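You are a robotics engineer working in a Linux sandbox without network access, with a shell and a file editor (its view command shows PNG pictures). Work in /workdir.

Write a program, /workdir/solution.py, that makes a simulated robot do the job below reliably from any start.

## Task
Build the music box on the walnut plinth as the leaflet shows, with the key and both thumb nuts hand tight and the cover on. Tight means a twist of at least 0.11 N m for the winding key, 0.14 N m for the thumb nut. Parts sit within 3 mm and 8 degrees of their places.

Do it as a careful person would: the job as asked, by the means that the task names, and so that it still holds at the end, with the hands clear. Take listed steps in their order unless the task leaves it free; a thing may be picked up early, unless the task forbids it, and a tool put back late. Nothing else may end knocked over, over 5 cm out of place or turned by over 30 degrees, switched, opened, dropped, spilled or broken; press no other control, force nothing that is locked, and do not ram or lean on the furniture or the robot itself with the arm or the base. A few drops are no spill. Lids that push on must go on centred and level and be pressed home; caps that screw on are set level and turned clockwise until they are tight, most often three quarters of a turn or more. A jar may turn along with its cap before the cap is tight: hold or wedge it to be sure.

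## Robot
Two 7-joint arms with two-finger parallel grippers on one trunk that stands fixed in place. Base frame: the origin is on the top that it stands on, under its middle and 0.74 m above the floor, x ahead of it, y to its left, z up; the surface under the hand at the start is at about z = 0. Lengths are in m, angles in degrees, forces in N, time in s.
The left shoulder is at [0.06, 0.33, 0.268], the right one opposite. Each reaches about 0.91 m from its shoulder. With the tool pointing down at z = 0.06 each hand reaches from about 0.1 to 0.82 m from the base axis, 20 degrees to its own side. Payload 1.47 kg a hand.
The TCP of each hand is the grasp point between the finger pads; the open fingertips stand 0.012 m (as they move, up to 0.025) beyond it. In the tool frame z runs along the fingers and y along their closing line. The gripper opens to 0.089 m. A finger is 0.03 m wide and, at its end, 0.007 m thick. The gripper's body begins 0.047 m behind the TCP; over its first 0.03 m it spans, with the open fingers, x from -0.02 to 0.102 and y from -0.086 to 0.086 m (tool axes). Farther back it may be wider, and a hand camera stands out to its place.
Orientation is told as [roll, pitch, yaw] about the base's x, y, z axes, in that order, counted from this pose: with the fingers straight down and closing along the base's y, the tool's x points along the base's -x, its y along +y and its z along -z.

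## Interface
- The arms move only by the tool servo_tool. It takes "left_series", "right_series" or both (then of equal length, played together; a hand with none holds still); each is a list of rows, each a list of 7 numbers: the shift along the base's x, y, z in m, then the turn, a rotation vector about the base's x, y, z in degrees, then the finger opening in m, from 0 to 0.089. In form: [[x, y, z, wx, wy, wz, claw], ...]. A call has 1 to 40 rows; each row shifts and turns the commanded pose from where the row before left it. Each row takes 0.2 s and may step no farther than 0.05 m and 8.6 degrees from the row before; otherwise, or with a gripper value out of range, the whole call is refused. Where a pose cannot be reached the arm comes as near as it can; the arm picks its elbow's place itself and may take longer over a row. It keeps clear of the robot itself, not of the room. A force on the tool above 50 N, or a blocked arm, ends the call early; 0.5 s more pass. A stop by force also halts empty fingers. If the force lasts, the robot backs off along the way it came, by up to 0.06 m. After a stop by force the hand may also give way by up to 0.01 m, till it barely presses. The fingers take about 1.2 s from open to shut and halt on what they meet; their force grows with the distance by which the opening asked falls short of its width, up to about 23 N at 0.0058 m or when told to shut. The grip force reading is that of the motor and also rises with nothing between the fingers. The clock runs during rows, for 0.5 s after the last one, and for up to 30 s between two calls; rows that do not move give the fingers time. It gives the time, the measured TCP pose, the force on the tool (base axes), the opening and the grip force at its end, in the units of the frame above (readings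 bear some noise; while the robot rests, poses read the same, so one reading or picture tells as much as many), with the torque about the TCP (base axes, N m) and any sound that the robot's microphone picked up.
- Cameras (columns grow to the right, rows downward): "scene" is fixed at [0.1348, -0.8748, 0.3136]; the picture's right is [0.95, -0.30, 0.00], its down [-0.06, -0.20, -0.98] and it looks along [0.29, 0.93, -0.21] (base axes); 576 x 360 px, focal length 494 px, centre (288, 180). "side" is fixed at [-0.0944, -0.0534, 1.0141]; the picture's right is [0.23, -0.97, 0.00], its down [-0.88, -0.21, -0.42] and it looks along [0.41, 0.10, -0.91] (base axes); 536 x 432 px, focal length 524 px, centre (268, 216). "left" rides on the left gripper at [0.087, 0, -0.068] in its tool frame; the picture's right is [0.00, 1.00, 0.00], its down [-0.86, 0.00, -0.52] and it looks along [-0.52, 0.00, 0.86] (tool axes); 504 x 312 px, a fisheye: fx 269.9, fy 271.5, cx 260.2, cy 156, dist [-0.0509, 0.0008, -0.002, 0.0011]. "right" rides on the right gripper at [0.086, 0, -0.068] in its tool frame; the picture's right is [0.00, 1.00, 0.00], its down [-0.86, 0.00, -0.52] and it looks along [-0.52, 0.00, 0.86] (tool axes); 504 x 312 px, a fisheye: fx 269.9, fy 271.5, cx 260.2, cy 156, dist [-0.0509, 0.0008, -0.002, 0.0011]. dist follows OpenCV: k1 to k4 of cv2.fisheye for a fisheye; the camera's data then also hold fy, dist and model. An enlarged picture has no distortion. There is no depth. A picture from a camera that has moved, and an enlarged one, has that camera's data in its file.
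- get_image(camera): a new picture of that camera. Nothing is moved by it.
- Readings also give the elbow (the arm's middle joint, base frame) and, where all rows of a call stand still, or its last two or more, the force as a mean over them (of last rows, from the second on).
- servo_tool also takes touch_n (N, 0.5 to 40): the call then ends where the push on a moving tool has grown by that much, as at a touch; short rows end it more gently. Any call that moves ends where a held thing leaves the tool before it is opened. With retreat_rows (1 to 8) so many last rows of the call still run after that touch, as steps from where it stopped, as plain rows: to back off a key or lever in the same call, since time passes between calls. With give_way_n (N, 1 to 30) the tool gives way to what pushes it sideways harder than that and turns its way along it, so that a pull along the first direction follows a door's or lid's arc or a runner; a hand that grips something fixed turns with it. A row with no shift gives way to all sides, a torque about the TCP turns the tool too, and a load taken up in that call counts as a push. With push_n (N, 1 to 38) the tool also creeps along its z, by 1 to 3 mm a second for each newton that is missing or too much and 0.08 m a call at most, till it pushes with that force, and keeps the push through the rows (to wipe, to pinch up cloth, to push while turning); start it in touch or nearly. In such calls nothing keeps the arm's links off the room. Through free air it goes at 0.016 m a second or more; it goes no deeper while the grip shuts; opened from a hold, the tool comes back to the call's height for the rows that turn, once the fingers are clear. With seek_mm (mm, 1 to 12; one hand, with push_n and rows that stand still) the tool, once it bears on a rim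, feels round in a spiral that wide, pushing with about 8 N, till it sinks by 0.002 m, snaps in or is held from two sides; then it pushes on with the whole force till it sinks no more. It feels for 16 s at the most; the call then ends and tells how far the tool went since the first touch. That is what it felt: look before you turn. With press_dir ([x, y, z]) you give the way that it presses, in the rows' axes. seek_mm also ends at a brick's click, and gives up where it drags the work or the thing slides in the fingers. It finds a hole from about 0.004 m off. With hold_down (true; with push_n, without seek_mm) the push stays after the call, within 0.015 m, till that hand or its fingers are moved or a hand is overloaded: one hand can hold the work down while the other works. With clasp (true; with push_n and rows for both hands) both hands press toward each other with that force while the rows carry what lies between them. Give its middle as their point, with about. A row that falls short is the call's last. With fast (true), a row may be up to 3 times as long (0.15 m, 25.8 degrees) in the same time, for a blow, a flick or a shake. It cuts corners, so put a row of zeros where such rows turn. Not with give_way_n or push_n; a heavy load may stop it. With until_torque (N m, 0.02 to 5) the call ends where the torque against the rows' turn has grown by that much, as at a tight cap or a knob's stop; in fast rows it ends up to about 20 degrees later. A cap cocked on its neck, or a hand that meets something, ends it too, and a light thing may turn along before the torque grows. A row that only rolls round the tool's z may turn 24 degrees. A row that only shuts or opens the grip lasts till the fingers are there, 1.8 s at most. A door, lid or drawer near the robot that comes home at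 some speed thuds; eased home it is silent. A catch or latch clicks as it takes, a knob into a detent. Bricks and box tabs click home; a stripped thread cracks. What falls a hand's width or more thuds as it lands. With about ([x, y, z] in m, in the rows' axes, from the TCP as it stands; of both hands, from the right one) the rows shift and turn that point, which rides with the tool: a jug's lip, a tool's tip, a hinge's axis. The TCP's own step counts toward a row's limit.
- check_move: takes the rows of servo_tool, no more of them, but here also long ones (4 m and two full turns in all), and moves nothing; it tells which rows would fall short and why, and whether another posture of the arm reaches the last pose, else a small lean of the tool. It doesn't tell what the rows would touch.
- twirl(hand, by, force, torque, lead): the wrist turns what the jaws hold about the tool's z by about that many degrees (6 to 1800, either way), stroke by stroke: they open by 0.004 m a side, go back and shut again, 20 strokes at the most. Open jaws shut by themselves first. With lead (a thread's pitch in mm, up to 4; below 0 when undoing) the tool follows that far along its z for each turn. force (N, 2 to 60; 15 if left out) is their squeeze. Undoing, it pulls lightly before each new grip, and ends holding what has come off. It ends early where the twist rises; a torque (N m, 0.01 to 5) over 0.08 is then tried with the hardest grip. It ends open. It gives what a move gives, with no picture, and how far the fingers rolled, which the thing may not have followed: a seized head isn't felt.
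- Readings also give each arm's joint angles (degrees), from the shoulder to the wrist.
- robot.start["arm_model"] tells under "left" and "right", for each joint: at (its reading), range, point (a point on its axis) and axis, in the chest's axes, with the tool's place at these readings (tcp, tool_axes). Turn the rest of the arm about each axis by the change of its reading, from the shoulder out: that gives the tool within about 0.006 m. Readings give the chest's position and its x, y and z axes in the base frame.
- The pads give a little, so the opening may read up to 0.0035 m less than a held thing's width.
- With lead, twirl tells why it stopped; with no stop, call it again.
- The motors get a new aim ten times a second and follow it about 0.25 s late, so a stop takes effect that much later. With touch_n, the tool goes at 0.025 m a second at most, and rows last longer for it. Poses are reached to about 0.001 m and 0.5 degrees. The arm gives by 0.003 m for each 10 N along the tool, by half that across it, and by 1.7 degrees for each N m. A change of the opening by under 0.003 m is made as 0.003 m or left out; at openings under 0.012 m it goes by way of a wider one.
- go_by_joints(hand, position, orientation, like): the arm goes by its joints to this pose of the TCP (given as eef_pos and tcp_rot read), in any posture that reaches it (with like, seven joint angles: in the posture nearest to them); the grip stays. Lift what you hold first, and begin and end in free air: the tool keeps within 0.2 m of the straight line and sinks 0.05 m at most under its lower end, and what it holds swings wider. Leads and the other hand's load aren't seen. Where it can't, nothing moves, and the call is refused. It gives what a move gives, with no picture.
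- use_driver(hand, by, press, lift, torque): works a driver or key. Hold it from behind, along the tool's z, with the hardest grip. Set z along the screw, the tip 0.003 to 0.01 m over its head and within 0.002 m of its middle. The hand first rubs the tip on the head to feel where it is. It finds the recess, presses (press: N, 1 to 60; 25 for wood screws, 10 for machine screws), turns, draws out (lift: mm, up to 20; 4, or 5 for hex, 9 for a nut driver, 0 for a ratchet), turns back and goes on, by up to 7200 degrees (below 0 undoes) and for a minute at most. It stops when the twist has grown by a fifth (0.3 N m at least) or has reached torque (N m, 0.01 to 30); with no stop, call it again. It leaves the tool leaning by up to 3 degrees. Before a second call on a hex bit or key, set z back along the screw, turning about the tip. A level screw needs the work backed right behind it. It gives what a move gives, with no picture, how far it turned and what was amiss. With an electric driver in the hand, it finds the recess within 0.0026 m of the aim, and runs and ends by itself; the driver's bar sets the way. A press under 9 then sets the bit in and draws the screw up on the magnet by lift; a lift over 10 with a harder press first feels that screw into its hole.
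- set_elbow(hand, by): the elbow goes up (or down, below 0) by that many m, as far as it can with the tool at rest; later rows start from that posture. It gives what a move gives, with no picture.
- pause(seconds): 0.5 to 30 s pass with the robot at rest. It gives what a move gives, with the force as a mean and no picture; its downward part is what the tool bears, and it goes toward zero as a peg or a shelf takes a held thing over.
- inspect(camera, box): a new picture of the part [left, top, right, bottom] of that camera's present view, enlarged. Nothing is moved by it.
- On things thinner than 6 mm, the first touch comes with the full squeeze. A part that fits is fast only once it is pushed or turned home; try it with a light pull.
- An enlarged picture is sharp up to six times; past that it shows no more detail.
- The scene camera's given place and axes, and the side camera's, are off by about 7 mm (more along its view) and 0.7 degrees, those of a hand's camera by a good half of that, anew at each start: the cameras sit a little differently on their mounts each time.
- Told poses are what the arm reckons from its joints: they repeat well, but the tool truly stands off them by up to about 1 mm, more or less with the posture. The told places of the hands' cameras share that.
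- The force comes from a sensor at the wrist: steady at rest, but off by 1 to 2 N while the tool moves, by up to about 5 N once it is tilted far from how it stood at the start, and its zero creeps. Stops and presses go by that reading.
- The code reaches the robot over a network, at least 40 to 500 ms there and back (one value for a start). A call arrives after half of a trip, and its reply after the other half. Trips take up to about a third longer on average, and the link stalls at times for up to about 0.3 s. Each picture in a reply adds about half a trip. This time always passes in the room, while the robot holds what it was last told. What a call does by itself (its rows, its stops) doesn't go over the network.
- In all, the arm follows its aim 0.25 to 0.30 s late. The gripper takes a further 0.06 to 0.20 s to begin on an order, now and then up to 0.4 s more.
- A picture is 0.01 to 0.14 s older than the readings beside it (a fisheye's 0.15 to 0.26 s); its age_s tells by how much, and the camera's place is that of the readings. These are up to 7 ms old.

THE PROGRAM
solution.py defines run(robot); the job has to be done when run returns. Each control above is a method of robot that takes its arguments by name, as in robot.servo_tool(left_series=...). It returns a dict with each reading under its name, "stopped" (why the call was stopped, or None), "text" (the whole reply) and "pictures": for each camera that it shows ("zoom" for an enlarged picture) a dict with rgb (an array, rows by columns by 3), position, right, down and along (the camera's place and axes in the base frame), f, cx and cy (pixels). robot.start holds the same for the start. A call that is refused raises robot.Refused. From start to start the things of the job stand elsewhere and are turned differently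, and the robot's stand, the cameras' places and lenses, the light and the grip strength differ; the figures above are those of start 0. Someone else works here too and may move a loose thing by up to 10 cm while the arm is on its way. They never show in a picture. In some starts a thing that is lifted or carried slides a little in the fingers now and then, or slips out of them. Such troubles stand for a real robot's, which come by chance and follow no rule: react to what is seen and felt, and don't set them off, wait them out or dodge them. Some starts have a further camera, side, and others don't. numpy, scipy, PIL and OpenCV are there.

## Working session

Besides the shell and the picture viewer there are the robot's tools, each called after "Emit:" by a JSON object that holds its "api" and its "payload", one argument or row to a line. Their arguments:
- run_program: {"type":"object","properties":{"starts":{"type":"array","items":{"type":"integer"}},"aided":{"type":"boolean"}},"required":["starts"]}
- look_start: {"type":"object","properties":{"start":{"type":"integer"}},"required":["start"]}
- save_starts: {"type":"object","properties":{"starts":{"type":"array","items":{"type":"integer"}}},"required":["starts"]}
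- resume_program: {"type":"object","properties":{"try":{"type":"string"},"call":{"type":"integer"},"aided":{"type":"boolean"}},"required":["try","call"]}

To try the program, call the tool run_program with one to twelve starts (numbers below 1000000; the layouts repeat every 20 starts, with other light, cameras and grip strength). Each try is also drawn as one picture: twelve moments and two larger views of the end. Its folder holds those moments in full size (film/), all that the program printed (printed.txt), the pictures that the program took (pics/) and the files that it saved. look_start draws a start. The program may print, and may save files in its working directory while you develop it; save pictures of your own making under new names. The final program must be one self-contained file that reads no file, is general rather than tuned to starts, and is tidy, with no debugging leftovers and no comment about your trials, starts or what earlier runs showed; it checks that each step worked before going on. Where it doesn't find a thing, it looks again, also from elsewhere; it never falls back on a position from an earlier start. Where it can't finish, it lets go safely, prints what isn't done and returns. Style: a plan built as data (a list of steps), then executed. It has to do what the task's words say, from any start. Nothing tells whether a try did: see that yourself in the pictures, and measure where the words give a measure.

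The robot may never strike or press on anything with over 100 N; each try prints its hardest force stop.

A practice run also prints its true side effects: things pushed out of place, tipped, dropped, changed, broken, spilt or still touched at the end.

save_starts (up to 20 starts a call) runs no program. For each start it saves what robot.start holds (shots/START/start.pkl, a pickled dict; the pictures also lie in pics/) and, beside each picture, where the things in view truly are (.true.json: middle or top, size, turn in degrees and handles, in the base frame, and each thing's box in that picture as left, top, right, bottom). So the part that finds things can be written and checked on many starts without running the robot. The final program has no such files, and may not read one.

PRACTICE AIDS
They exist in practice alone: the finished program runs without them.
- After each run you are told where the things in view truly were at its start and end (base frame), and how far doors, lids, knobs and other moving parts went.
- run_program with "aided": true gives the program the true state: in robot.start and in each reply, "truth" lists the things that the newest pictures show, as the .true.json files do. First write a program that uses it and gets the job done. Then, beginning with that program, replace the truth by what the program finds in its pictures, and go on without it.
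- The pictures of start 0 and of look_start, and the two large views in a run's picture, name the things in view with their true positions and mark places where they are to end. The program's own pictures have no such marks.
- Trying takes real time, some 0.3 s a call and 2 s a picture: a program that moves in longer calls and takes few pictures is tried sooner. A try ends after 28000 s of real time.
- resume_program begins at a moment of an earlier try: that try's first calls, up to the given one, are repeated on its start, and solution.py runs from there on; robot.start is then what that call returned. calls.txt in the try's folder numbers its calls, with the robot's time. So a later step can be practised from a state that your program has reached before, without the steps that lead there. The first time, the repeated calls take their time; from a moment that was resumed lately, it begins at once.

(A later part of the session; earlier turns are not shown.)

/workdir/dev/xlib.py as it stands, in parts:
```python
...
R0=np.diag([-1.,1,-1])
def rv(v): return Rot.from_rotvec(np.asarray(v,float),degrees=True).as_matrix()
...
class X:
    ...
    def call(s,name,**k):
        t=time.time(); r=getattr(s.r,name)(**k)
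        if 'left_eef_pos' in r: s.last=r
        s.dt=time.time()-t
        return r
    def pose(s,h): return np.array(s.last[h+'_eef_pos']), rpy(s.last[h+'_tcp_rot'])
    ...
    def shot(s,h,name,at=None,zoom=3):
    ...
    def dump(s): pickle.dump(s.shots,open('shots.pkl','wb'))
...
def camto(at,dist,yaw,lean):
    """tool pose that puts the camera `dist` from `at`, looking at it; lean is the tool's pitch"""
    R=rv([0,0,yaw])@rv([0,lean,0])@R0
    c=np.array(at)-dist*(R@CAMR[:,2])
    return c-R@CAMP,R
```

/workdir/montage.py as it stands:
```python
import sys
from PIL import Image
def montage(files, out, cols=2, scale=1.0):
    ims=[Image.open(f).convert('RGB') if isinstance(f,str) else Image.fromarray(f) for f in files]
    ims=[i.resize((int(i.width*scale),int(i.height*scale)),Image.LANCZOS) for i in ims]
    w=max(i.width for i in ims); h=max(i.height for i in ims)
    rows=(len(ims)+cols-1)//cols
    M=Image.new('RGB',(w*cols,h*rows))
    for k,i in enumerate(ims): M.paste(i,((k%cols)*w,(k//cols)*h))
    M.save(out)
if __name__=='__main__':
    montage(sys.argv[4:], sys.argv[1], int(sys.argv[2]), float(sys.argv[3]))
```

```bash
cd /workdir; ls runs; cat runs/$(ls runs | tail -1)/printed.txt | cut -c1-900
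```

```text
002_start0
003_start0
/workdir/runs/003_start0 2 ['.link', 'solution.py', 'printed.txt', 'pics']
cpu 0.2553868293762207
 t 2.2 [0.2495, 0.15, 0.2495] [0.1, -0.2, 0.0] F [-0.2, -0.2, -0.3] T [0.04, -0.03, 0.01] w 0.0889 0.0 q [44.0, -44.0, -0.2, 149.9, -0.3, 74.1, -136.1] None 1.42s
 t 4.0 [0.2498, 0.1503, 0.2497] [0.0, 0.0, 0.0] F [0.0, 0.0, 0.0] T [0.01, 0.0, 0.0] w 0.0889 0.1 q [44.0, -43.9, -0.4, 149.8, -0.3, 74.2, -136.3] None 1.14s
 t 5.1 [0.2498, 0.1503, 0.2497] [0.0, 0.0, 0.0] F [0.0, -0.1, 0.1] T [0.02, -0.01, 0.01] w 0.0889 0.1 q [44.0, -43.9, -0.4, 149.8, -0.3, 74.2, -136.3] None 0.72s
 t 6.9 [0.2498, 0.1503, 0.2497] [0.0, 0.0, 0.0] F [0.0, -0.2, 0.2] T [0.03, -0.01, 0.01] w 0.0889 0.1 q [44.0, -43.9, -0.4, 149.8, -0.3, 74.2, -136.3] None 1.31s
0.0002 t 7.9 [0.2498, 0.1503, 0.2497] [0.0, 0.0, 0.0] F [0.0, -0.2, 0.1] T [0.03, 0.0, 0.01] w 0.0889 0.1 q [44.0, -43.9, -0.4, 149.8, -0.3, 74.2, -136.3] None 0.91s
0.0002 t 8.9 [0.2505, 0.1501, 0.2507] [0.0, 0.0, 0.0] F [0.2, -0.1, 0.1] T [0.02, 0.02, 0.0] w 0.0889 0.1 q [43.9, -43.7, -0.5, 149.5, -0.3, 74.2, -136.3] None 0.69s
0.0005 t 10.0 [0.2505, 0.1501, 0.2507] [0.0, 0.0, 0.0] F [0.2, -0.1, 0.1] T [0.02, 0.02, 0.01] w 0.0889 0.0 q [43.9, -43.7, -0.5, 149.5, -0.3, 74.2, -136.3] None 0.67s
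0.0005 t 11.1 [0.2515, 0.1497, 0.2505] [0.0, 0.0, 0.0] F [0.2, -0.4, 0.3] T [0.08, 0.03, 0.0] w 0.0889 0.1 q [43.9, -43.5, -0.5, 149.4, -0.4, 74.1, -136.4] None 0.67s
-0.0005 t 12.1 [0.2513, 0.1497, 0.2503] [0.0, 0.0, 0.0] F [0.3, -0.3, 0.3] T [0.05, 0.04, -0.01] w 0.0889 0.0 q [43.9, -43.5, -0.5, 149.4, -0.4, 74.1, -136.4] None 0.85s
0.001 t 13.1 [0.2513, 0.1497, 0.2503] [0.0, 0.0, 0.0] F [0.3, -0.4, 0.3] T [0.06, 0.04, 0.0] w 0.0889 0.2 q [43.9, -43.5, -0.5, 149.4, -0.4, 74.1, -136.4] None 0.68s
-0.001 t 14.1 [0.2513, 0.1497, 0.2503] [0.0, 0.0, 0.0] F [0.4, -0.2, 0.5] T [0.04, 0.06, 0.0] w 0.0889 0.1 q [43.9, -43.5, -0.5, 149.4, -0.4, 74.1, -136.4] None 0.69s
[0.159, 0.332, 0.03] 0 left hand would fall short: row 1, 2 (row 1: the arm would meet the robot's body; short by 0.045 m and 0.0 degrees; no clear posture reaches the last pose from here) {'stopped': None, 'left hand would fall short': "row 1, 2 (row 1: the arm would meet the robot's body; short by 0.045 m and 0.0 degrees; no clear posture reaches the last pose from here)", 'pictures': {}} 0.41298747062683105
[0.159, 0.332, 0.03] 180 left hand would fall short: row 2 (row 2: the arm would meet the robot's body; short by 0.209 m and 0.0 degrees; no clear posture reaches the last pose from here; it does with the tool turned by [-21.0, 21.0, 0.0] degrees about the base axes) {'stopped': None, 'left hand would fall short': "row 2 (row 2: the arm would meet the robot's body; short by 0.209 m and 0.0 degrees; no clear posture reaches the last pose from here; it does with the tool turned by [-21.0, 21.0, 0.0] degrees about the base axes)", 'pictures': {}} 0.5854101181030273
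[0.159, 0.332, 0.03] 90 left hand would fall short: row 1, 2 (row 1: the arm would meet the robot's body; short by 0.056 m and 24.0 degrees; no clear posture reaches the last pose from here) {'stopped': None, 'left hand would fall short': "row 1, 2 (row 1: the arm would meet the robot's body; short by 0.056 m and 24.0 degrees; no clear posture reaches the last pose from here)", 'pictures': {}} 0.4206068515777588
[0.04, 0.098, 0.03] 0 left hand would fall short: row 2 (row 2: the arm would meet the robot's body; short by 0.032 m and 0.0 degrees; no clear posture reaches the last pose from here) {'stopped': None, 'left hand would fall short': "row 2 (row 2: the arm would meet the robot's body; short by 0.032 m and 0.0 degrees; no clear posture reaches the last pose from here)", 'pictures': {}} 0.4796278476715088
[0.04, 0.098, 0.03] -90 every row is in reach {'stopped': None, 'every row is in reach': '', 'pictures': {}} 0.25699520111083984
[0.3, 0.0, 0.03] -170 left hand would fall short: row 1, 2 (row 1: joint 1, 7 at its end (1 is at the shoulder); short by 0.051 m and 55.0 degrees; another posture of the arm reaches the last pose) {'stopped': None, 'left hand would fall short': 'row 1, 2 (row 1: joint 1, 7 at its end (1 is at the shoulder); short by 0.051 m and 55.0 degrees; another posture of the arm reaches the last pose)', 'pictures': {}} 0.5071501731872559
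[0.3, 0.0, 0.03] 170 every row is in reach {'stopped': None, 'every row is in reach': '', 'pictures': {}} 0.3645138740539551
0.9161787033081055 {'position': array([0.165 , 0.1498, 0.3185]), 'right': array([1.e-04, 1.e+00, 8.e-04]), 'down': array([ 8.556e-01, -5.000e-04,  5.177e-01]), 'along': array([ 5.177e-01,  7.000e-04, -8.556e-01]), 'f': 269.9, 'cx': 260.2, 'cy': 156.0, 'fy': 271.5, 'dist': array([-0.0509,  0.0008, -0.002 ,  0.0011]), 'model': 'fisheye', 'age_s': 0.224, 'name': 'full', 'hand': 'left', 'tcp': (array([0.2513, 0.1497, 0.2503]), array([[-1.,  0.,  0.],
       [ 0.,  1.,  0.],
       [ 0.,  0., -1.]])), 'text': 'taken', 'width': 0.0889, 'joints': [43.9, -43.5, -0.5, 149.4, -0.4, 74.1, -136.4]}
1.015747308731079 {'position': array([0.165 , 0.1498, 0.3185]), 'right': array([1.e-04, 1.e+00, 8.e-04]), 'down': array([ 8.556e-01, -5.000e-04,  5.177e-01]), 'along': array([ 5.177e-01,  7.000e-04, -8.556e-01]), 'f': 421.9, 'cx': 234.1, 'cy': 400.5, 'age_s': 0.249, 'name': 'zoom2', 'hand': 'left', 'tcp': (array([0.2513, 0.1497, 0.2503]), array([[-1.,  0.,  0.],
       [ 0.,  1.,  0.],
       [ 0.,  0., -1.]])), 'text': '1.56 times; it has an f, cx and cy of its own', 'width': 0.0889, 'joints': [43.9, -43.5, -0.5, 149.4, -0.4, 74.1, -136.4]}
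0.9559495449066162 {'position': array([0.165 , 0.1498, 0.3185]), 'right': array([1.e-04, 1.e+00, 8.e-04]), 'down': array([ 8.556e-01, -5.000e-04,  5.177e-01]), 'along': array([ 5.177e-01,  7.000e-04, -8.556e-01]), 'f': 720.0, 'cx': 122.2, 'cy': 136.0, 'age_s': 0.231, 'name': 'zoom3', 'hand': 'left', 'tcp': (array([0.2513, 0.1497, 0.2503]), array([[-1.,  0.,  0.],
       [ 0.,  1.,  0.],
       [ 0.,  0., -1.]])), 'text': '2.67 times; it has an f, cx and cy of its own', 'width': 0.0889, 'joints': [43.9, -43.5, -0.5, 149.4, -0.4, 74.1, -136.4]}
0.9167132377624512 {'position': array([0.165 , 0.1498, 0.3185]), 'right': array([1.e-04, 1.e+00, 8.e-04]), 'down': array([ 8.556e-01, -5.000e-04,  5.177e-01]), 'along': array([ 5.177e-01,  7.000e-04, -8.556e-01]), 'f': 1528.3, 'cx': 7.5, 'cy': 28.8, 'age_s': 0.226, 'name': 'zoom6', 'hand': 'left', 'tcp': (array([0.2513, 0.1497, 0.2503]), array([[-1.,  0.,  0.],
       [ 0.,  1.,  0.],
       [ 0.,  0., -1.]])), 'text': '5.66 times; it has an f, cx and cy of its own', 'width': 0.0889, 'joints': [43.9, -43.5, -0.5, 149.4, -0.4, 74.1, -136.4]}
0.9004490375518799 {'position': array([0.165 , 0.1498, 0.3185]), 'right': array([1.e-04, 1.e+00, 8.e-04]), 'down': array([ 8.556e-01, -5.000e-04,  5.177e-01]), 'along': array([ 5.177e-01,  7.000e-04, -8.556e-01]), 'f': 779.7, 'cx': 682.5, 'cy': 295.4, 'age_s': 0.244, 'name': 'zoom4', 'hand': 'left', 'tcp': (array([0.2513, 0.1497, 0.2503]), array([[-1.,  0.,  0.],
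       [ 0.,  1.,  0.],
       [ 0.,  0., -1.]])), 'text': '2.89 times; it has an f, cx and cy of its own', 'width': 0.0889, 'joints': [43.9, -43.5, -0.5, 149.4, -0.4, 74.1, -136.4]}
0.9572751522064209 {'position': array([0.165 , 0.1498, 0.3185]), 'right': array([1.e-04, 1.e+00, 8.e-04]), 'down': array([ 8.556e-01, -5.000e-04,  5.177e-01]), 'along': array([ 5.177e-01,  7.000e-04, -8.556e-01]), 'f': 117.5, 'cx': 251.8, 'cy': 251.8, 'age_s': 0.229, 'name': 'zoom1', 'hand': 'left', 'tcp': (array([0.2513, 0.1497, 0.2503]), array([[-1.,  0.,  0.],
       [ 0.,  1.,  0.],
       [ 0.,  0., -1.]])), 'text': '0.44 times; it has an f, cx and cy of its own', 'width': 0.0889, 'joints': [43.9, -43.5, -0.5, 149.4, -0.4, 74.1, -136.4]}
grip 0.089 t 24.1 [0.1693, 0.0497, 0.0392] [0.0, 0.0, 0.0] F [-0.1, -0.1, 0.4] T [0.02, -0.01, 0.01] w 0.0889 0.1 q [52.9, -8.2, 17.0, 163.2, 5.7, 24.7, -115.4] None 0.77s
stopped: stopped in row 16 (left hand): the force on the tool changed by as much as was asked; the commanded pose now lies on the row's line, as far along as the tool got
  touch t 28.1 [0.1699, 0.0493, 0.0122] [0.0, 0.0, 0.0] F [-0.2, -0.2, 0.6] T [0.03, -0.05, 0.01] w 0.0889 0.1 q [51.4, -1.0, 17.4, 163.3, 1.0, 17.7, -112.1] stopped in row 16 (left hand): the force on the tool changed by as much as was asked; the commanded pose now lies on the row's line, as far along as the tool got 2.38s
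grip 0.07 t 31.1 [0.1697, 0.0511, 0.0397] [0.0, 0.0, -0.1] F [0.0, -0.1, 0.6] T [0.01, 0.0, 0.0] w 0.0699 0.0 q [52.5, -8.5, 17.4, 163.4, 6.0, 24.8, -115.8] None 0.96s
stopped: stopped in row 13 (left hand): the force on the tool changed by as much as was asked; the commanded pose now lies on the row's line, as far along as the tool got
  touch t 34.5 [0.1697, 0.0498, 0.0189] [0.0, 0.0, 0.0] F [0.1, -0.4, 1.1] T [0.08, 0.02, 0.01] w 0.0699 0.0 q [51.3, -2.9, 17.9, 163.4, 2.7, 19.3, -113.3] stopped in row 13 (left hand): the force on the tool changed by as much as was asked; the commanded pose now lies on the row's line, as far along as the tool got 2.08s
grip 0.058 t 36.9 [0.1707, 0.0497, 0.0398] [0.0, 0.0, -0.1] F [0.0, -0.3, 0.8] T [0.05, 0.0, 0.0] w 0.0581 0.0 q [52.2, -8.2, 17.6, 163.2, 5.9, 24.8, -115.7] None 0.93s
stopped: stopped in row 11 (left hand): the force on the tool changed by as much as was asked; the commanded pose now lies on the row's line, as far along as the tool got
  touch t 39.9 [0.1701, 0.0496, 0.0214] [0.0, 0.0, -0.1] F [0.2, -0.5, 1.1] T [0.06, 0.03, 0.0] w 0.0581 0.1 q [51.3, -3.5, 18.1, 163.3, 3.2, 20.0, -113.7] stopped in row 11 (left hand): the force on the tool changed by as much as was asked; the commanded pose now lies on the row's line, as far along as the tool got 2.15s
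grip 0.045 t 42.4 [0.1702, 0.0496, 0.04] [0.0, 0.0, 0.5] F [-0.1, 0.1, 0.3] T [-0.01, -0.02, 0.0] w 0.0448 0.3 q [52.1, -8.3, 17.9, 163.1, 6.0, 25.0, -115.2] None 0.98s
stopped: stopped in row 11 (left hand): the force on the tool changed by as much as was asked; the commanded pose now lies on the row's line, as far along as the tool got
  touch t 45.3 [0.17, 0.0503, 0.0237] [0.0, 0.0, 0.4] F [0.2, -0.3, 1.5] T [0.07, 0.0, 0.01] w 0.0448 0.0 q [51.2, -4.2, 18.3, 163.4, 3.7, 20.6, -113.6] stopped in row 11 (left hand): the force on the tool changed by as much as was asked; the commanded pose now lies on the row's line, as far along as the tool got 2.21s
grip 0.033 t 48.2 [0.1696, 0.0497, 0.0396] [0.0, 0.0, -0.1] F [0.0, 0.0, 0.8] T [0.01, -0.01, 0.0] w 0.0327 0.1 q [52.0, -8.2, 18.0, 163.2, 6.0, 24.8, -115.7] None 0.73s
stopped: stopped in row 10 (left hand): the force on the tool changed by as much as was asked; the commanded pose now lies on the row's line, as far along as the tool got
  touch t 51.0 [0.1698, 0.0495, 0.0246] [0.0, 0.0, -0.1] F [0.2, 0.1, 1.4] T [-0.01, 0.03, 0.0] w 0.0327 0.1 q [51.2, -4.4, 18.4, 163.3, 3.9, 20.9, -114.2] stopped in row 10 (left hand): the force on the tool changed by as much as was asked; the commanded pose now lies on the row's line, as far along as the tool got 1.64s
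grip 0.022 t 53.4 [0.1699, 0.0499, 0.0398] [0.0, 0.0, -0.1] F [0.2, -0.4, 0.4] T [0.07, 0.03, 0.0] w 0.022 0.0 q [52.0, -8.4, 18.1, 163.2, 6.1, 24.9, -115.8] None 0.80s
stopped: stopped in row 9 (left hand): the force on the tool changed by as much as was asked; the commanded pose now lies on the row's line, as far along as the tool got
  touch t 56.1 [0.1702, 0.0501, 0.0251] [0.0, 0.0, -0.1] F [0.0, -0.3, 1.4] T [0.04, -0.01, 0.0] w 0.022 0.0 q [51.1, -4.6, 18.4, 163.4, 4.0, 21.0, -114.4] stopped in row 9 (left hand): the force on the tool changed by as much as was asked; the commanded pose now lies on the row's line, as far along as the tool got 1.70s
grip 0.014 t 59.1 [0.1702, 0.0505, 0.0397] [0.0, 0.0, -0.1] F [0.1, -0.4, 0.8] T [0.07, 0.02, 0.01] w 0.0141 0.0 q [51.8, -8.3, 18.1, 163.3, 6.2, 24.8, -115.9] None 0.93s
stopped: stopped in row 9 (left hand): the force on the tool changed by as much as was asked; the commanded pose now lies on the row's line, as far along as the tool got
  touch t 61.8 [0.1703, 0.0501, 0.0251] [0.0, 0.0, -0.1] F [0.3, -0.4, 1.1] T [0.05, 0.02, 0.0] w 0.0141 0.1 q [51.0, -4.6, 18.5, 163.4, 4.0, 21.0, -114.4] stopped in row 9 (left hand): the force on the tool changed by as much as was asked; the commanded pose now lies on the row's line, as far along as the tool got 1.79s
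grip 0.006 t 64.1 [0.1699, 0.0499, 0.0404] [0.0, 0.0, 0.4] F [0.3, -0.4, 0.4] T [0.07, 0.04, 0.0] w 0.0061 0.0 q [51.7, -8.5, 18.3, 163.2, 6.3, 24.9, -115.4] None 0.86s
stopped: stopped in row 10 (left hand): the force on the tool changed by as much as was asked; the commanded pose now lies on the row's line, as far along as the tool got
  touch t 67.0 [0.1701, 0.0495, 0.0249] [0.0, 0.0, -0.1] F [0.1, -0.2, 0.8] T [0.04, -0.02, -0.01] w 0.0061 0.0 q [50.9, -4.4, 18.7, 163.3, 4.0, 21.0, -114.3] stopped in row 10 (left hand): the force on the tool changed by as much as was asked; the commanded pose now lies on the row's line, as far along as the tool got 2.07s
grip 0.0 t 69.4 [0.1695, 0.051, 0.0398] [0.0, 0.0, -0.1] F [0.5, -0.2, 0.4] T [0.05, 0.06, 0.0] w 0.0 18.9 q [51.7, -8.5, 18.4, 163.4, 6.4, 24.8, -115.9] None 1.07s
stopped: stopped in row 10 (left hand): the force on the tool changed by as much as was asked; the commanded pose now lies on the row's line, as far along as the tool got
  touch t 72.1 [0.1696, 0.0506, 0.0244] [0.1, 0.0, -0.1] F [0.1, -0.5, 0.6] T [0.06, -0.01, 0.0] w 0.0 18.9 q [50.8, -4.5, 18.8, 163.5, 4.0, 20.8, -114.3] stopped in row 10 (left hand): the force on the tool changed by as much as was asked; the commanded pose now lies on the row's line, as far along as the tool got 2.16s
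time_s: 72.1
left_eef_pos: [0.1696, 0.0506, 0.0244]
left_tcp_rot: [0.1, 0.0, -0.1]
left_force: [0.1, -0.5, 0.6]
left_wrist_torque: [0.06, -0.01, 0.0]
left_grip_width: 0.0
left_grasp_force: 18.9
left_joint angles: [50.8, -4.5, 18.8, 163.5, 4.0, 20.8, -114.3]
left_elbow: [0.0641, 0.299, 0.5638]
right_eef_pos: [0.4404, -0.1411, 0.2637]
right_tcp_rot: [0.0, 0.1, 0.0]
right_force: [-0.3, -0.3, 0.1]
right_wrist_torque: [0.04, -0.05, 0.0]
right_grip_width: 0.0889
right_grasp_force: 0.0
right_joint angles: [83.4, -16.5, -51.5, 121.2, -13.7, 69.8, -142.2]
right_elbow: [0.095, -0.3859, 0.5581]
left joints allow a turn about the tool's z of: [60.0, -330.0]
chest position: [0.0001, 0.0, 0.2682]
chest axes: [[1.0, 0.0, 0.0], [0.0, 1.0, 0.0], [0.0, 0.0, 1.0]]
stopped in row 10 (left hand): the force on the tool changed by as much as was asked; the commanded pose now lies on the row's line, as far along as the tool got
```

```bash
cd /workdir/runs/003_start0; python3 ../../montage.py /tmp/m1.png 3 1.2 full.png zoom1.png zoom2.png zoom3.png zoom6.png zoom4.png finger0.089.png finger0.045.png finger0.022.png; ls film
```

```text
00_0s.png
01_5s.png
02_16s.png
03_23s.png
04_28s.png
05_34s.png
06_45s.png
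07_51s.png
08_56s.png
09_62s.png
10_72s.png
11_75s.png
```

View /tmp/m1.png

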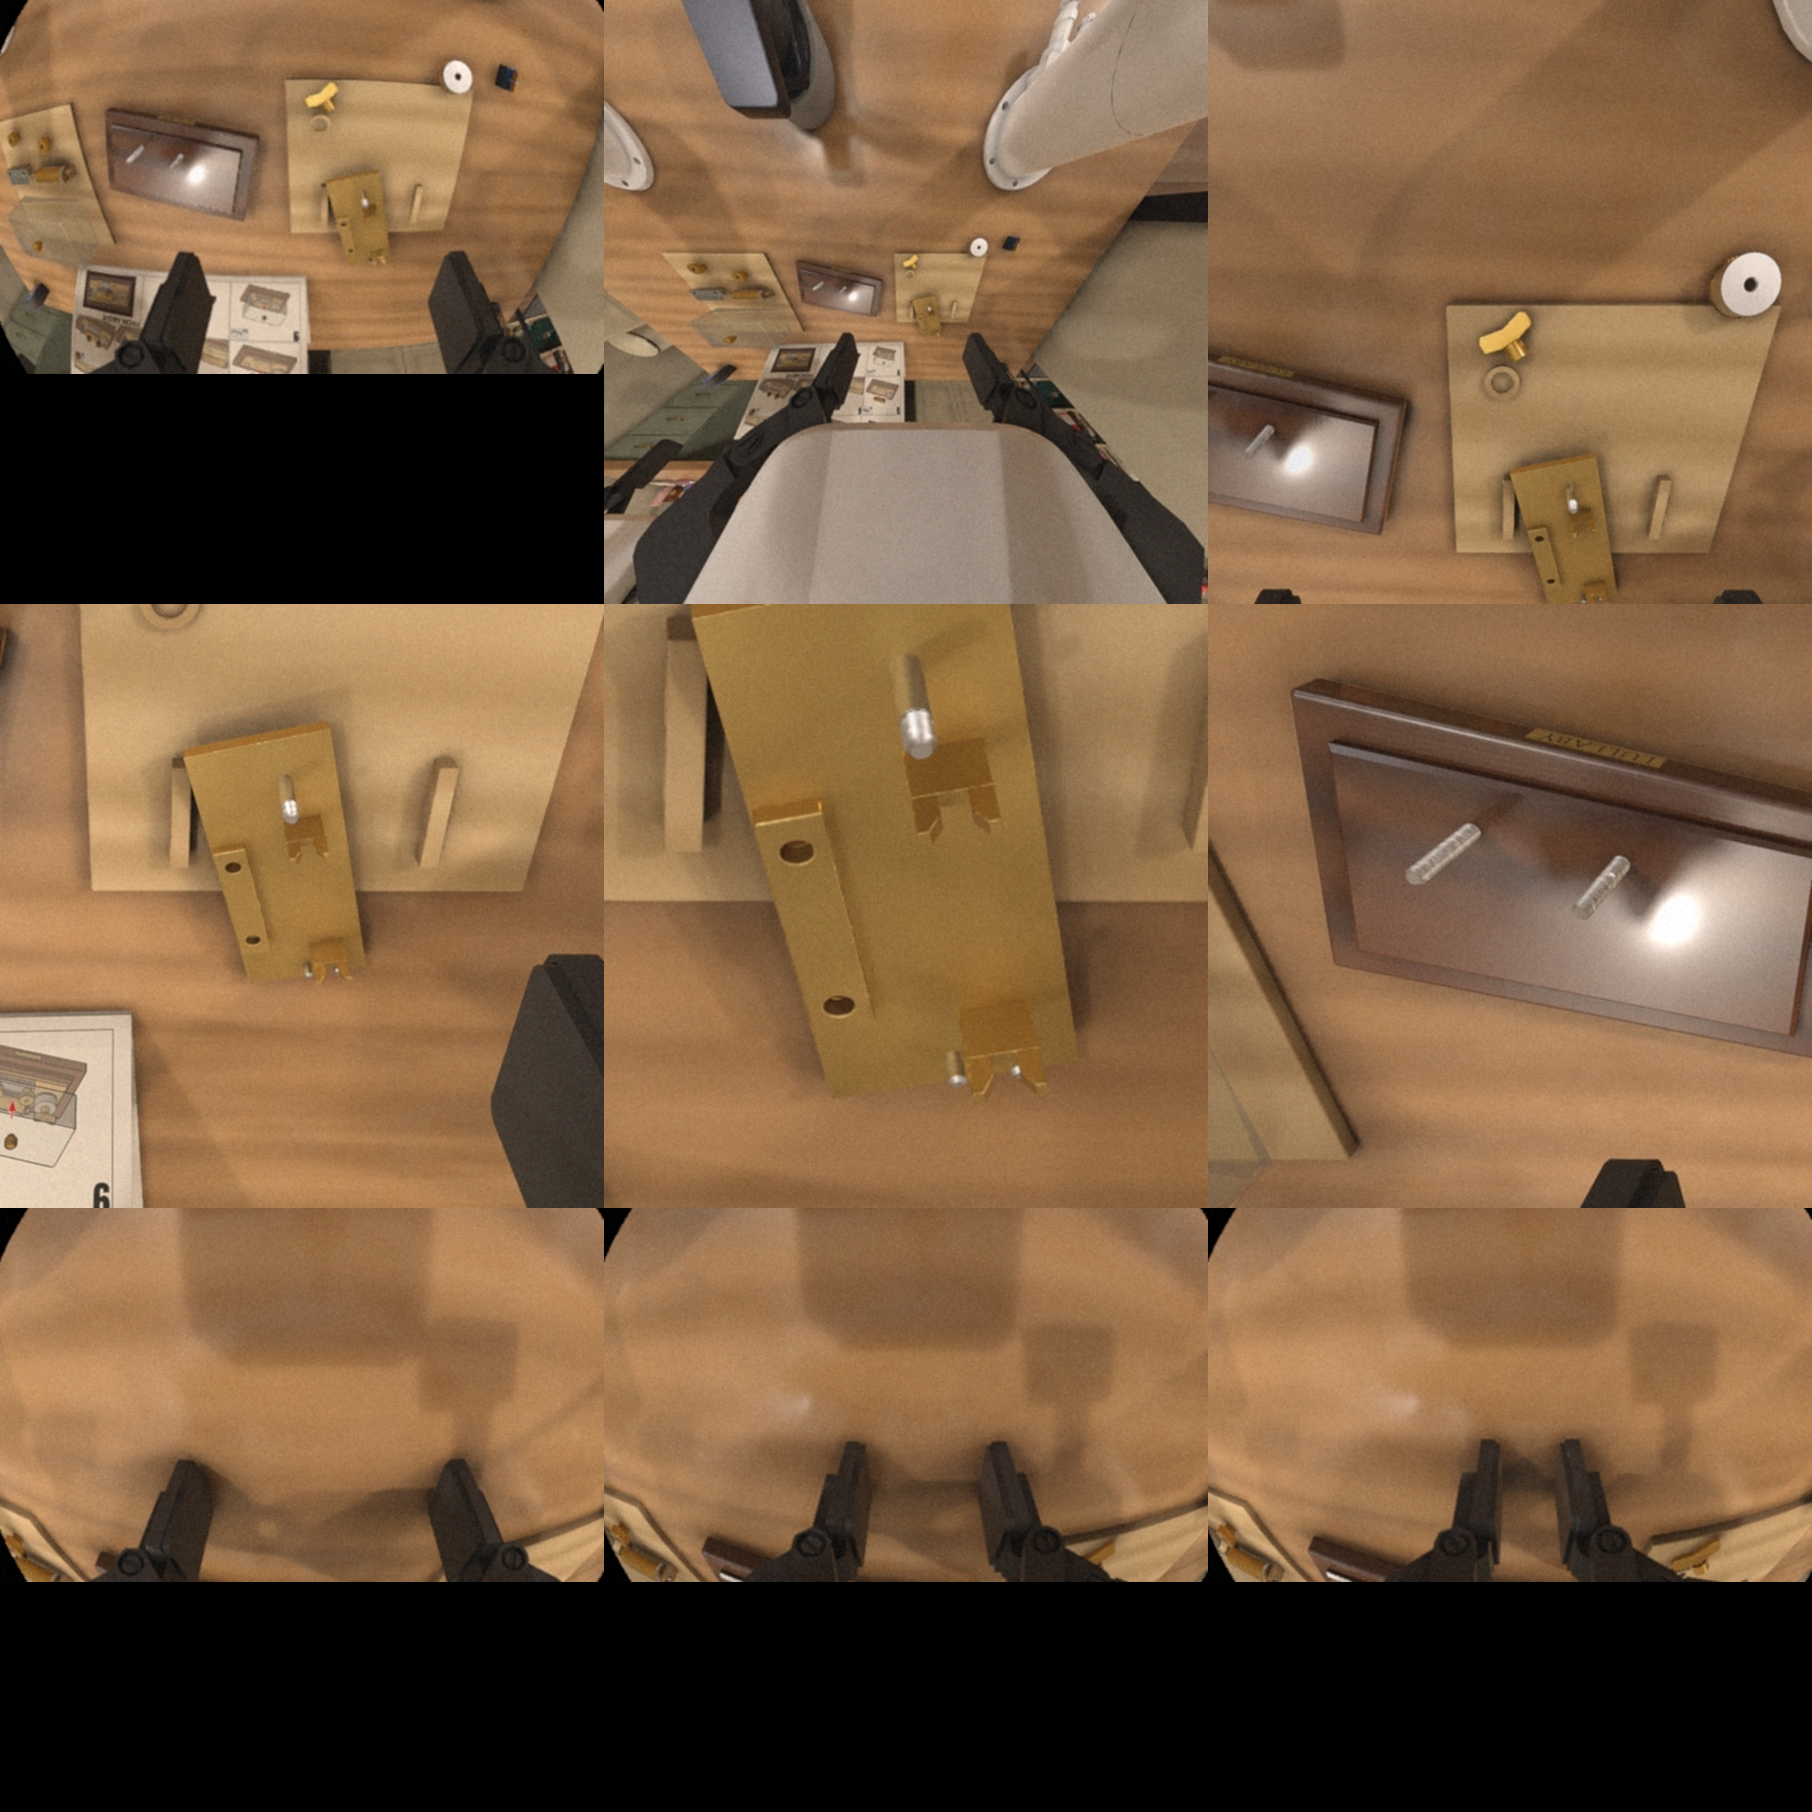

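View /workdir/runs/003_start0/film.png

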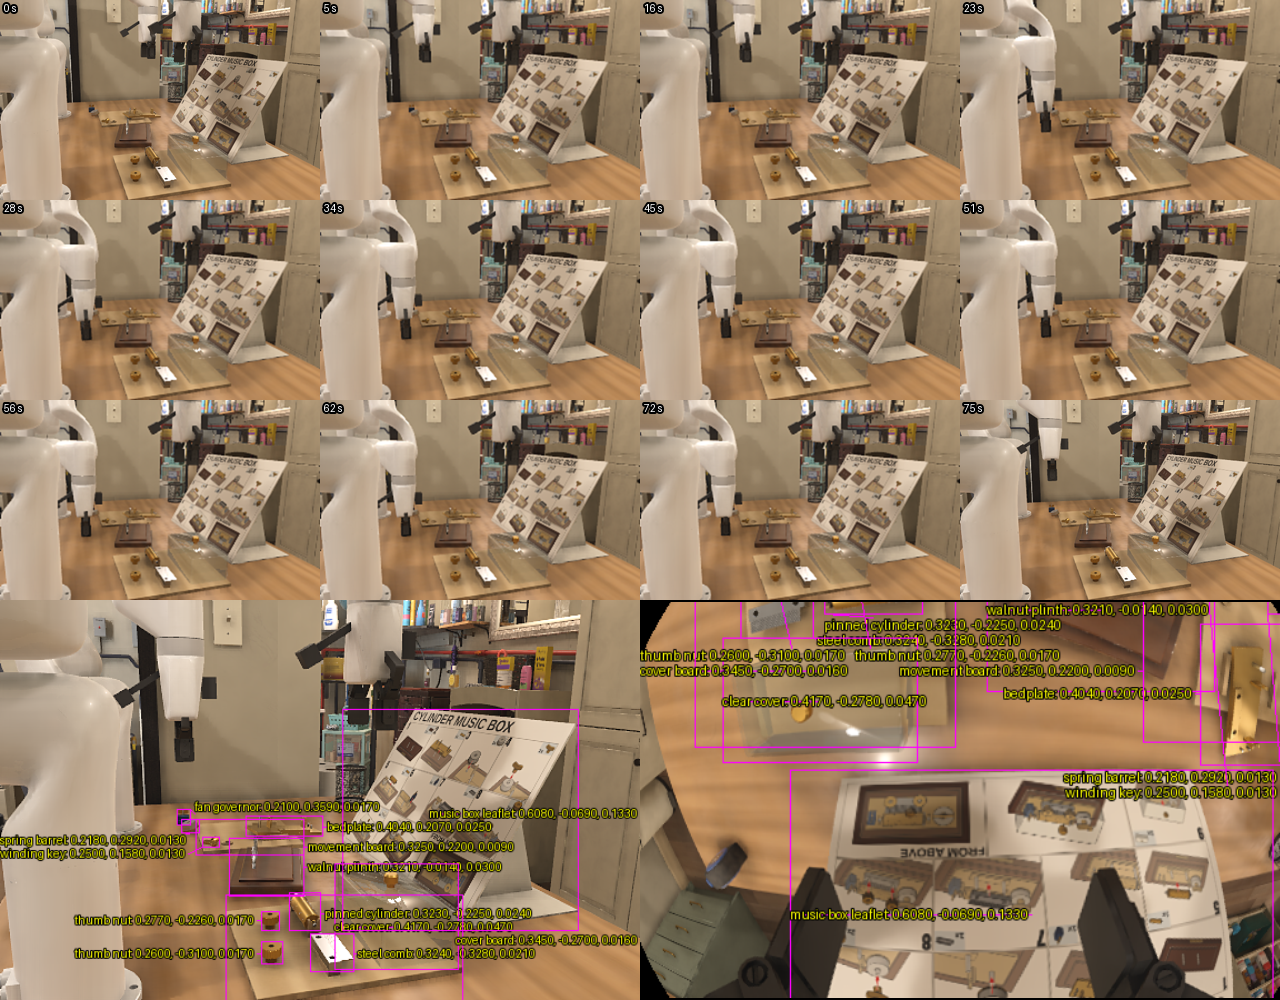

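```bash
cd /workdir; cat >> dev/xlib.py <<'E'
def yawof(R):
    v=-R[:,0]; return np.degrees(np.arctan2(v[1],v[0]))
def path_rows(x,h,way):
    """way: list of (p, yaw, lean); long rows through them"""
    rows=[]; p0,Ra=x.pose(h); y0,l0=x.yl[h]
    for p,y,l in way:
        n=int(max(1,np.ceil(np.linalg.norm(np.array(p)-p0)/0.04),np.ceil(np.hypot(y-y0,l-l0)/8)))
        for i in range(1,n+1):
            R=rv([0,0,y0+(y-y0)*i/n])@rv([0,l0+(l-l0)*i/n,0])@R0
            rows.append([*((np.array(p)-p0)/n),*Rot.from_matrix(R@Ra.T).as_rotvec(degrees=True),x.grip[h]]); Ra=R
        p0=np.array(p); y0,l0=y,l
    return [list(map(float,r)) for r in rows]
def goto(x,h,p,yaw,lean,zsafe=0.17):
    if not hasattr(x,'yl'): x.yl={'left':(0,0),'right':(0,0)}
    p0=x.pose(h)[0]; z=max(zsafe,p[2])
    way=[([p0[0],p0[1],max(z,p0[2])],*x.yl[h]),([p[0],p[1],z],yaw,lean),(p,yaw,lean)]
    rows=path_rows(x,h,way)
    if len(rows)<=40:
        r=x.call('check_move',**{h+'_series':rows})
    else:
        big=[]
        for i in range(0,len(rows),2):
            a=np.array(rows[i:i+2]); R=np.eye(3)
            for b in a: R=rv(b[3:6])@R
            big.append([*map(float,a[:,:3].sum(0)),*map(float,Rot.from_matrix(R).as_rotvec(degrees=True)),rows[0][6]])
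        r=x.call('check_move',**{h+'_series':big})
    if 'every row' not in r['text']:
        print('skip',h,np.round(p,3),yaw,lean,r['text']); return False
    while rows:
        r=x.call('servo_tool',**{h+'_series':rows[:40]}); rows=rows[40:]
        if r['stopped']: print('STOPPED',r['stopped']); raise SystemExit
    x.yl[h]=(yaw,lean)
    x.call('pause',seconds=0.8)
    return True
def view(x,h,name,at,size,dist,yaw,lean):
    p,R=camto(at,dist,yaw,lean)
    if goto(x,h,p,yaw,lean):
        z=min(12,504/(270*size/dist))
        x.shot(h,f'{name}_{h[0]}_{yaw}_{lean}',at,z); return True
E
cat > dev/e2.py <<'E'
def run(robot):
    x=X(robot); T={}
    for t in robot.start['truth']: T.setdefault(t['name'],np.array(t['centre']))
    T.update({'fan governor':np.array([0.163,0.196,0.017]),'spring barrel':np.array([0.301,0.199,0.016]),'winding key':np.array([0.39,0.093,0.005])})
    goto(x,'right',[0.3,-0.5,0.3],0,0)
    h='left'
    for yaw,lean in ((0,31),(0,0),(0,-30),(90,-30),(90,10),(180,10),(270,10),(270,-25)):
        if view(x,h,'plinth',T['walnut plinth']-[0,0,0.005],0.23,0.24,yaw,lean): x.shot(h,f'wide_{h[0]}_{yaw}_{lean}')
    for yaw,lean in ((270,-25),(180,10),(90,-30),(90,10),(0,31),(0,0),(0,-35)):
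        if view(x,h,'bed',T['bedplate'],0.17,0.19,yaw,lean):
            x.shot(h,f'bedA_{yaw}_{lean}',T['bedplate']+[0,0.045,0],5)
            x.shot(h,f'bedB_{yaw}_{lean}',T['bedplate']+[0,-0.05,0],5)
    for n,k in (('barrel','spring barrel'),('key','winding key'),('gov','fan governor')):
        for yaw,lean in ((0,31),(0,-35),(45,-35),(90,-35),(135,-10),(180,-30),(240,-30)):
            view(x,h,n,T[k],0.06,0.17,yaw,lean)
    goto(x,'left',[0.3,0.5,0.3],0,0)
    h='right'
    for yaw,lean in ((0,31),(0,-10),(-90,0),(-180,10),(-270,0)):
        if view(x,h,'plinth',T['walnut plinth']-[0,0,0.005],0.23,0.24,yaw,lean): x.shot(h,f'wide_{h[0]}_{yaw}_{lean}')
    for n,at,size,dist in (('cyl',T['pinned cylinder'],0.11,0.19),('comb',T['steel comb'],0.09,0.19),('nut',np.array([0.264,-0.329,0.017]),0.05,0.18),('cover',T['clear cover'],0.22,0.24)):
        for yaw,lean in ((0,31),(0,0),(0,-30),(-90,-25),(-180,15),(-270,-25)):
            view(x,h,n,at,size,dist,yaw,lean)
    x.dump()
E
cat dev/xlib.py dev/e2.py > solution.py
```

```text
(no output)
```

Emit:
{"api": "run_program", "payload": {
  "starts": [15],
  "aided": true
}}

```text
start 15: the program ran to its end; ended at 84 s after 63 calls; force stops 0; side effects: none; picture: runs/004_start15/film.png
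truly, at the start (base frame, m): walnut plinth middle [0.3, -0.02, 0.03], turned -90.0 degrees; bedplate middle [0.373, 0.22, 0.032], turned -90.0 degrees; spring barrel middle [0.301, 0.199, 0.016], turned -13.0 degrees; pinned cylinder middle [0.322, -0.24, 0.024], turned -87.0 degrees; fan governor middle [0.163, 0.196, 0.017], turned -13.0 degrees; steel comb middle [0.329, -0.343, 0.021], turned -87.0 degrees; clear cover middle [0.409, -0.28, 0.047], turned -87.0 degrees; winding key middle [0.39, 0.093, 0.005], turned -15.0 degrees; thumb nut middle [0.353, -0.147, 0.009], turned 67.0 degrees; thumb nut middle [0.264, -0.329, 0.017], turned -87.0 degrees; movement board middle [0.325, 0.22, 0.009], turned -90.0 degrees; music box leaflet middle [0.59, 0.0, 0.133], turned -88.0 degrees; cover board middle [0.347, -0.284, 0.016], turned -87.0 degrees; pen pot middle [0.65, 0.48, 0.049], turned -70.0 degrees
truly, at the end (base frame, m): walnut plinth middle [0.3, -0.02, 0.03], turned -90.0 degrees; bedplate middle [0.373, 0.22, 0.032], turned -90.0 degrees; spring barrel middle [0.301, 0.199, 0.016], turned -13.0 degrees; pinned cylinder middle [0.322, -0.24, 0.024], turned -87.0 degrees; fan governor middle [0.163, 0.196, 0.017], turned -13.0 degrees; steel comb middle [0.329, -0.343, 0.021], turned -87.0 degrees; clear cover middle [0.409, -0.28, 0.047], turned -87.0 degrees; winding key middle [0.39, 0.093, 0.005], turned -15.0 degrees; thumb nut middle [0.353, -0.147, 0.009], turned 67.0 degrees; thumb nut middle [0.264, -0.329, 0.017], turned -87.0 degrees; movement board middle [0.325, 0.22, 0.009], turned -90.0 degrees; music box leaflet middle [0.59, 0.0, 0.133], turned -88.0 degrees; cover board middle [0.347, -0.284, 0.016], turned -87.0 degrees;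 pen pot middle [0.65, 0.48, 0.049], turned -70.0 degrees; tape measure middle [0.65, -0.52, 0.033], turned -65.0 degrees
STOPPED stopped in row 7 (left hand): the arm was blocked (forearm on something outside); the commanded pose is now the measured one
```

```bash
cd /workdir; ls runs/$(ls runs | tail -1)
```

```text
bedA_180_10.png
bedA_270_-25.png
bedA_90_-30.png
bedB_180_10.png
bedB_270_-25.png
bedB_90_-30.png
bed_l_180_10.png
bed_l_270_-25.png
bed_l_90_-30.png
calls.txt
film
film.png
pics
plinth_l_0_-30.png
plinth_l_0_0.png
plinth_l_0_31.png
plinth_l_180_10.png
plinth_l_270_-25.png
plinth_l_270_10.png
plinth_l_90_-30.png
plinth_l_90_10.png
printed.txt
solution.py
wide_l_0_-30.png
wide_l_0_0.png
wide_l_0_31.png
wide_l_180_10.png
wide_l_270_-25.png
wide_l_270_10.png
wide_l_90_-30.png
wide_l_90_10.png
```

```bash
cd /workdir/runs/004_start15; ls film; python3 ../../montage.py /tmp/m1.png 2 1.2 film/09* film/10* film/11* ../../shots/15/pics/000_side.png;  python3 ../../montage.py /tmp/m2.png 4 0.95 plinth_l_0_-30.png plinth_l_0_31.png plinth_l_90_-30.png plinth_l_180_10.png bedA_270_-25.png bedB_270_-25.png bedA_90_-30.png bedB_90_-30.png bedA_180_10.png bedB_180_10.png bed_l_180_10.png bed_l_90_-30.png
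```

```text
00_0s.png
01_5s.png
02_16s.png
03_21s.png
04_27s.png
05_33s.png
06_47s.png
07_53s.png
08_59s.png
09_67s.png
10_83s.png
11_84s.png
```

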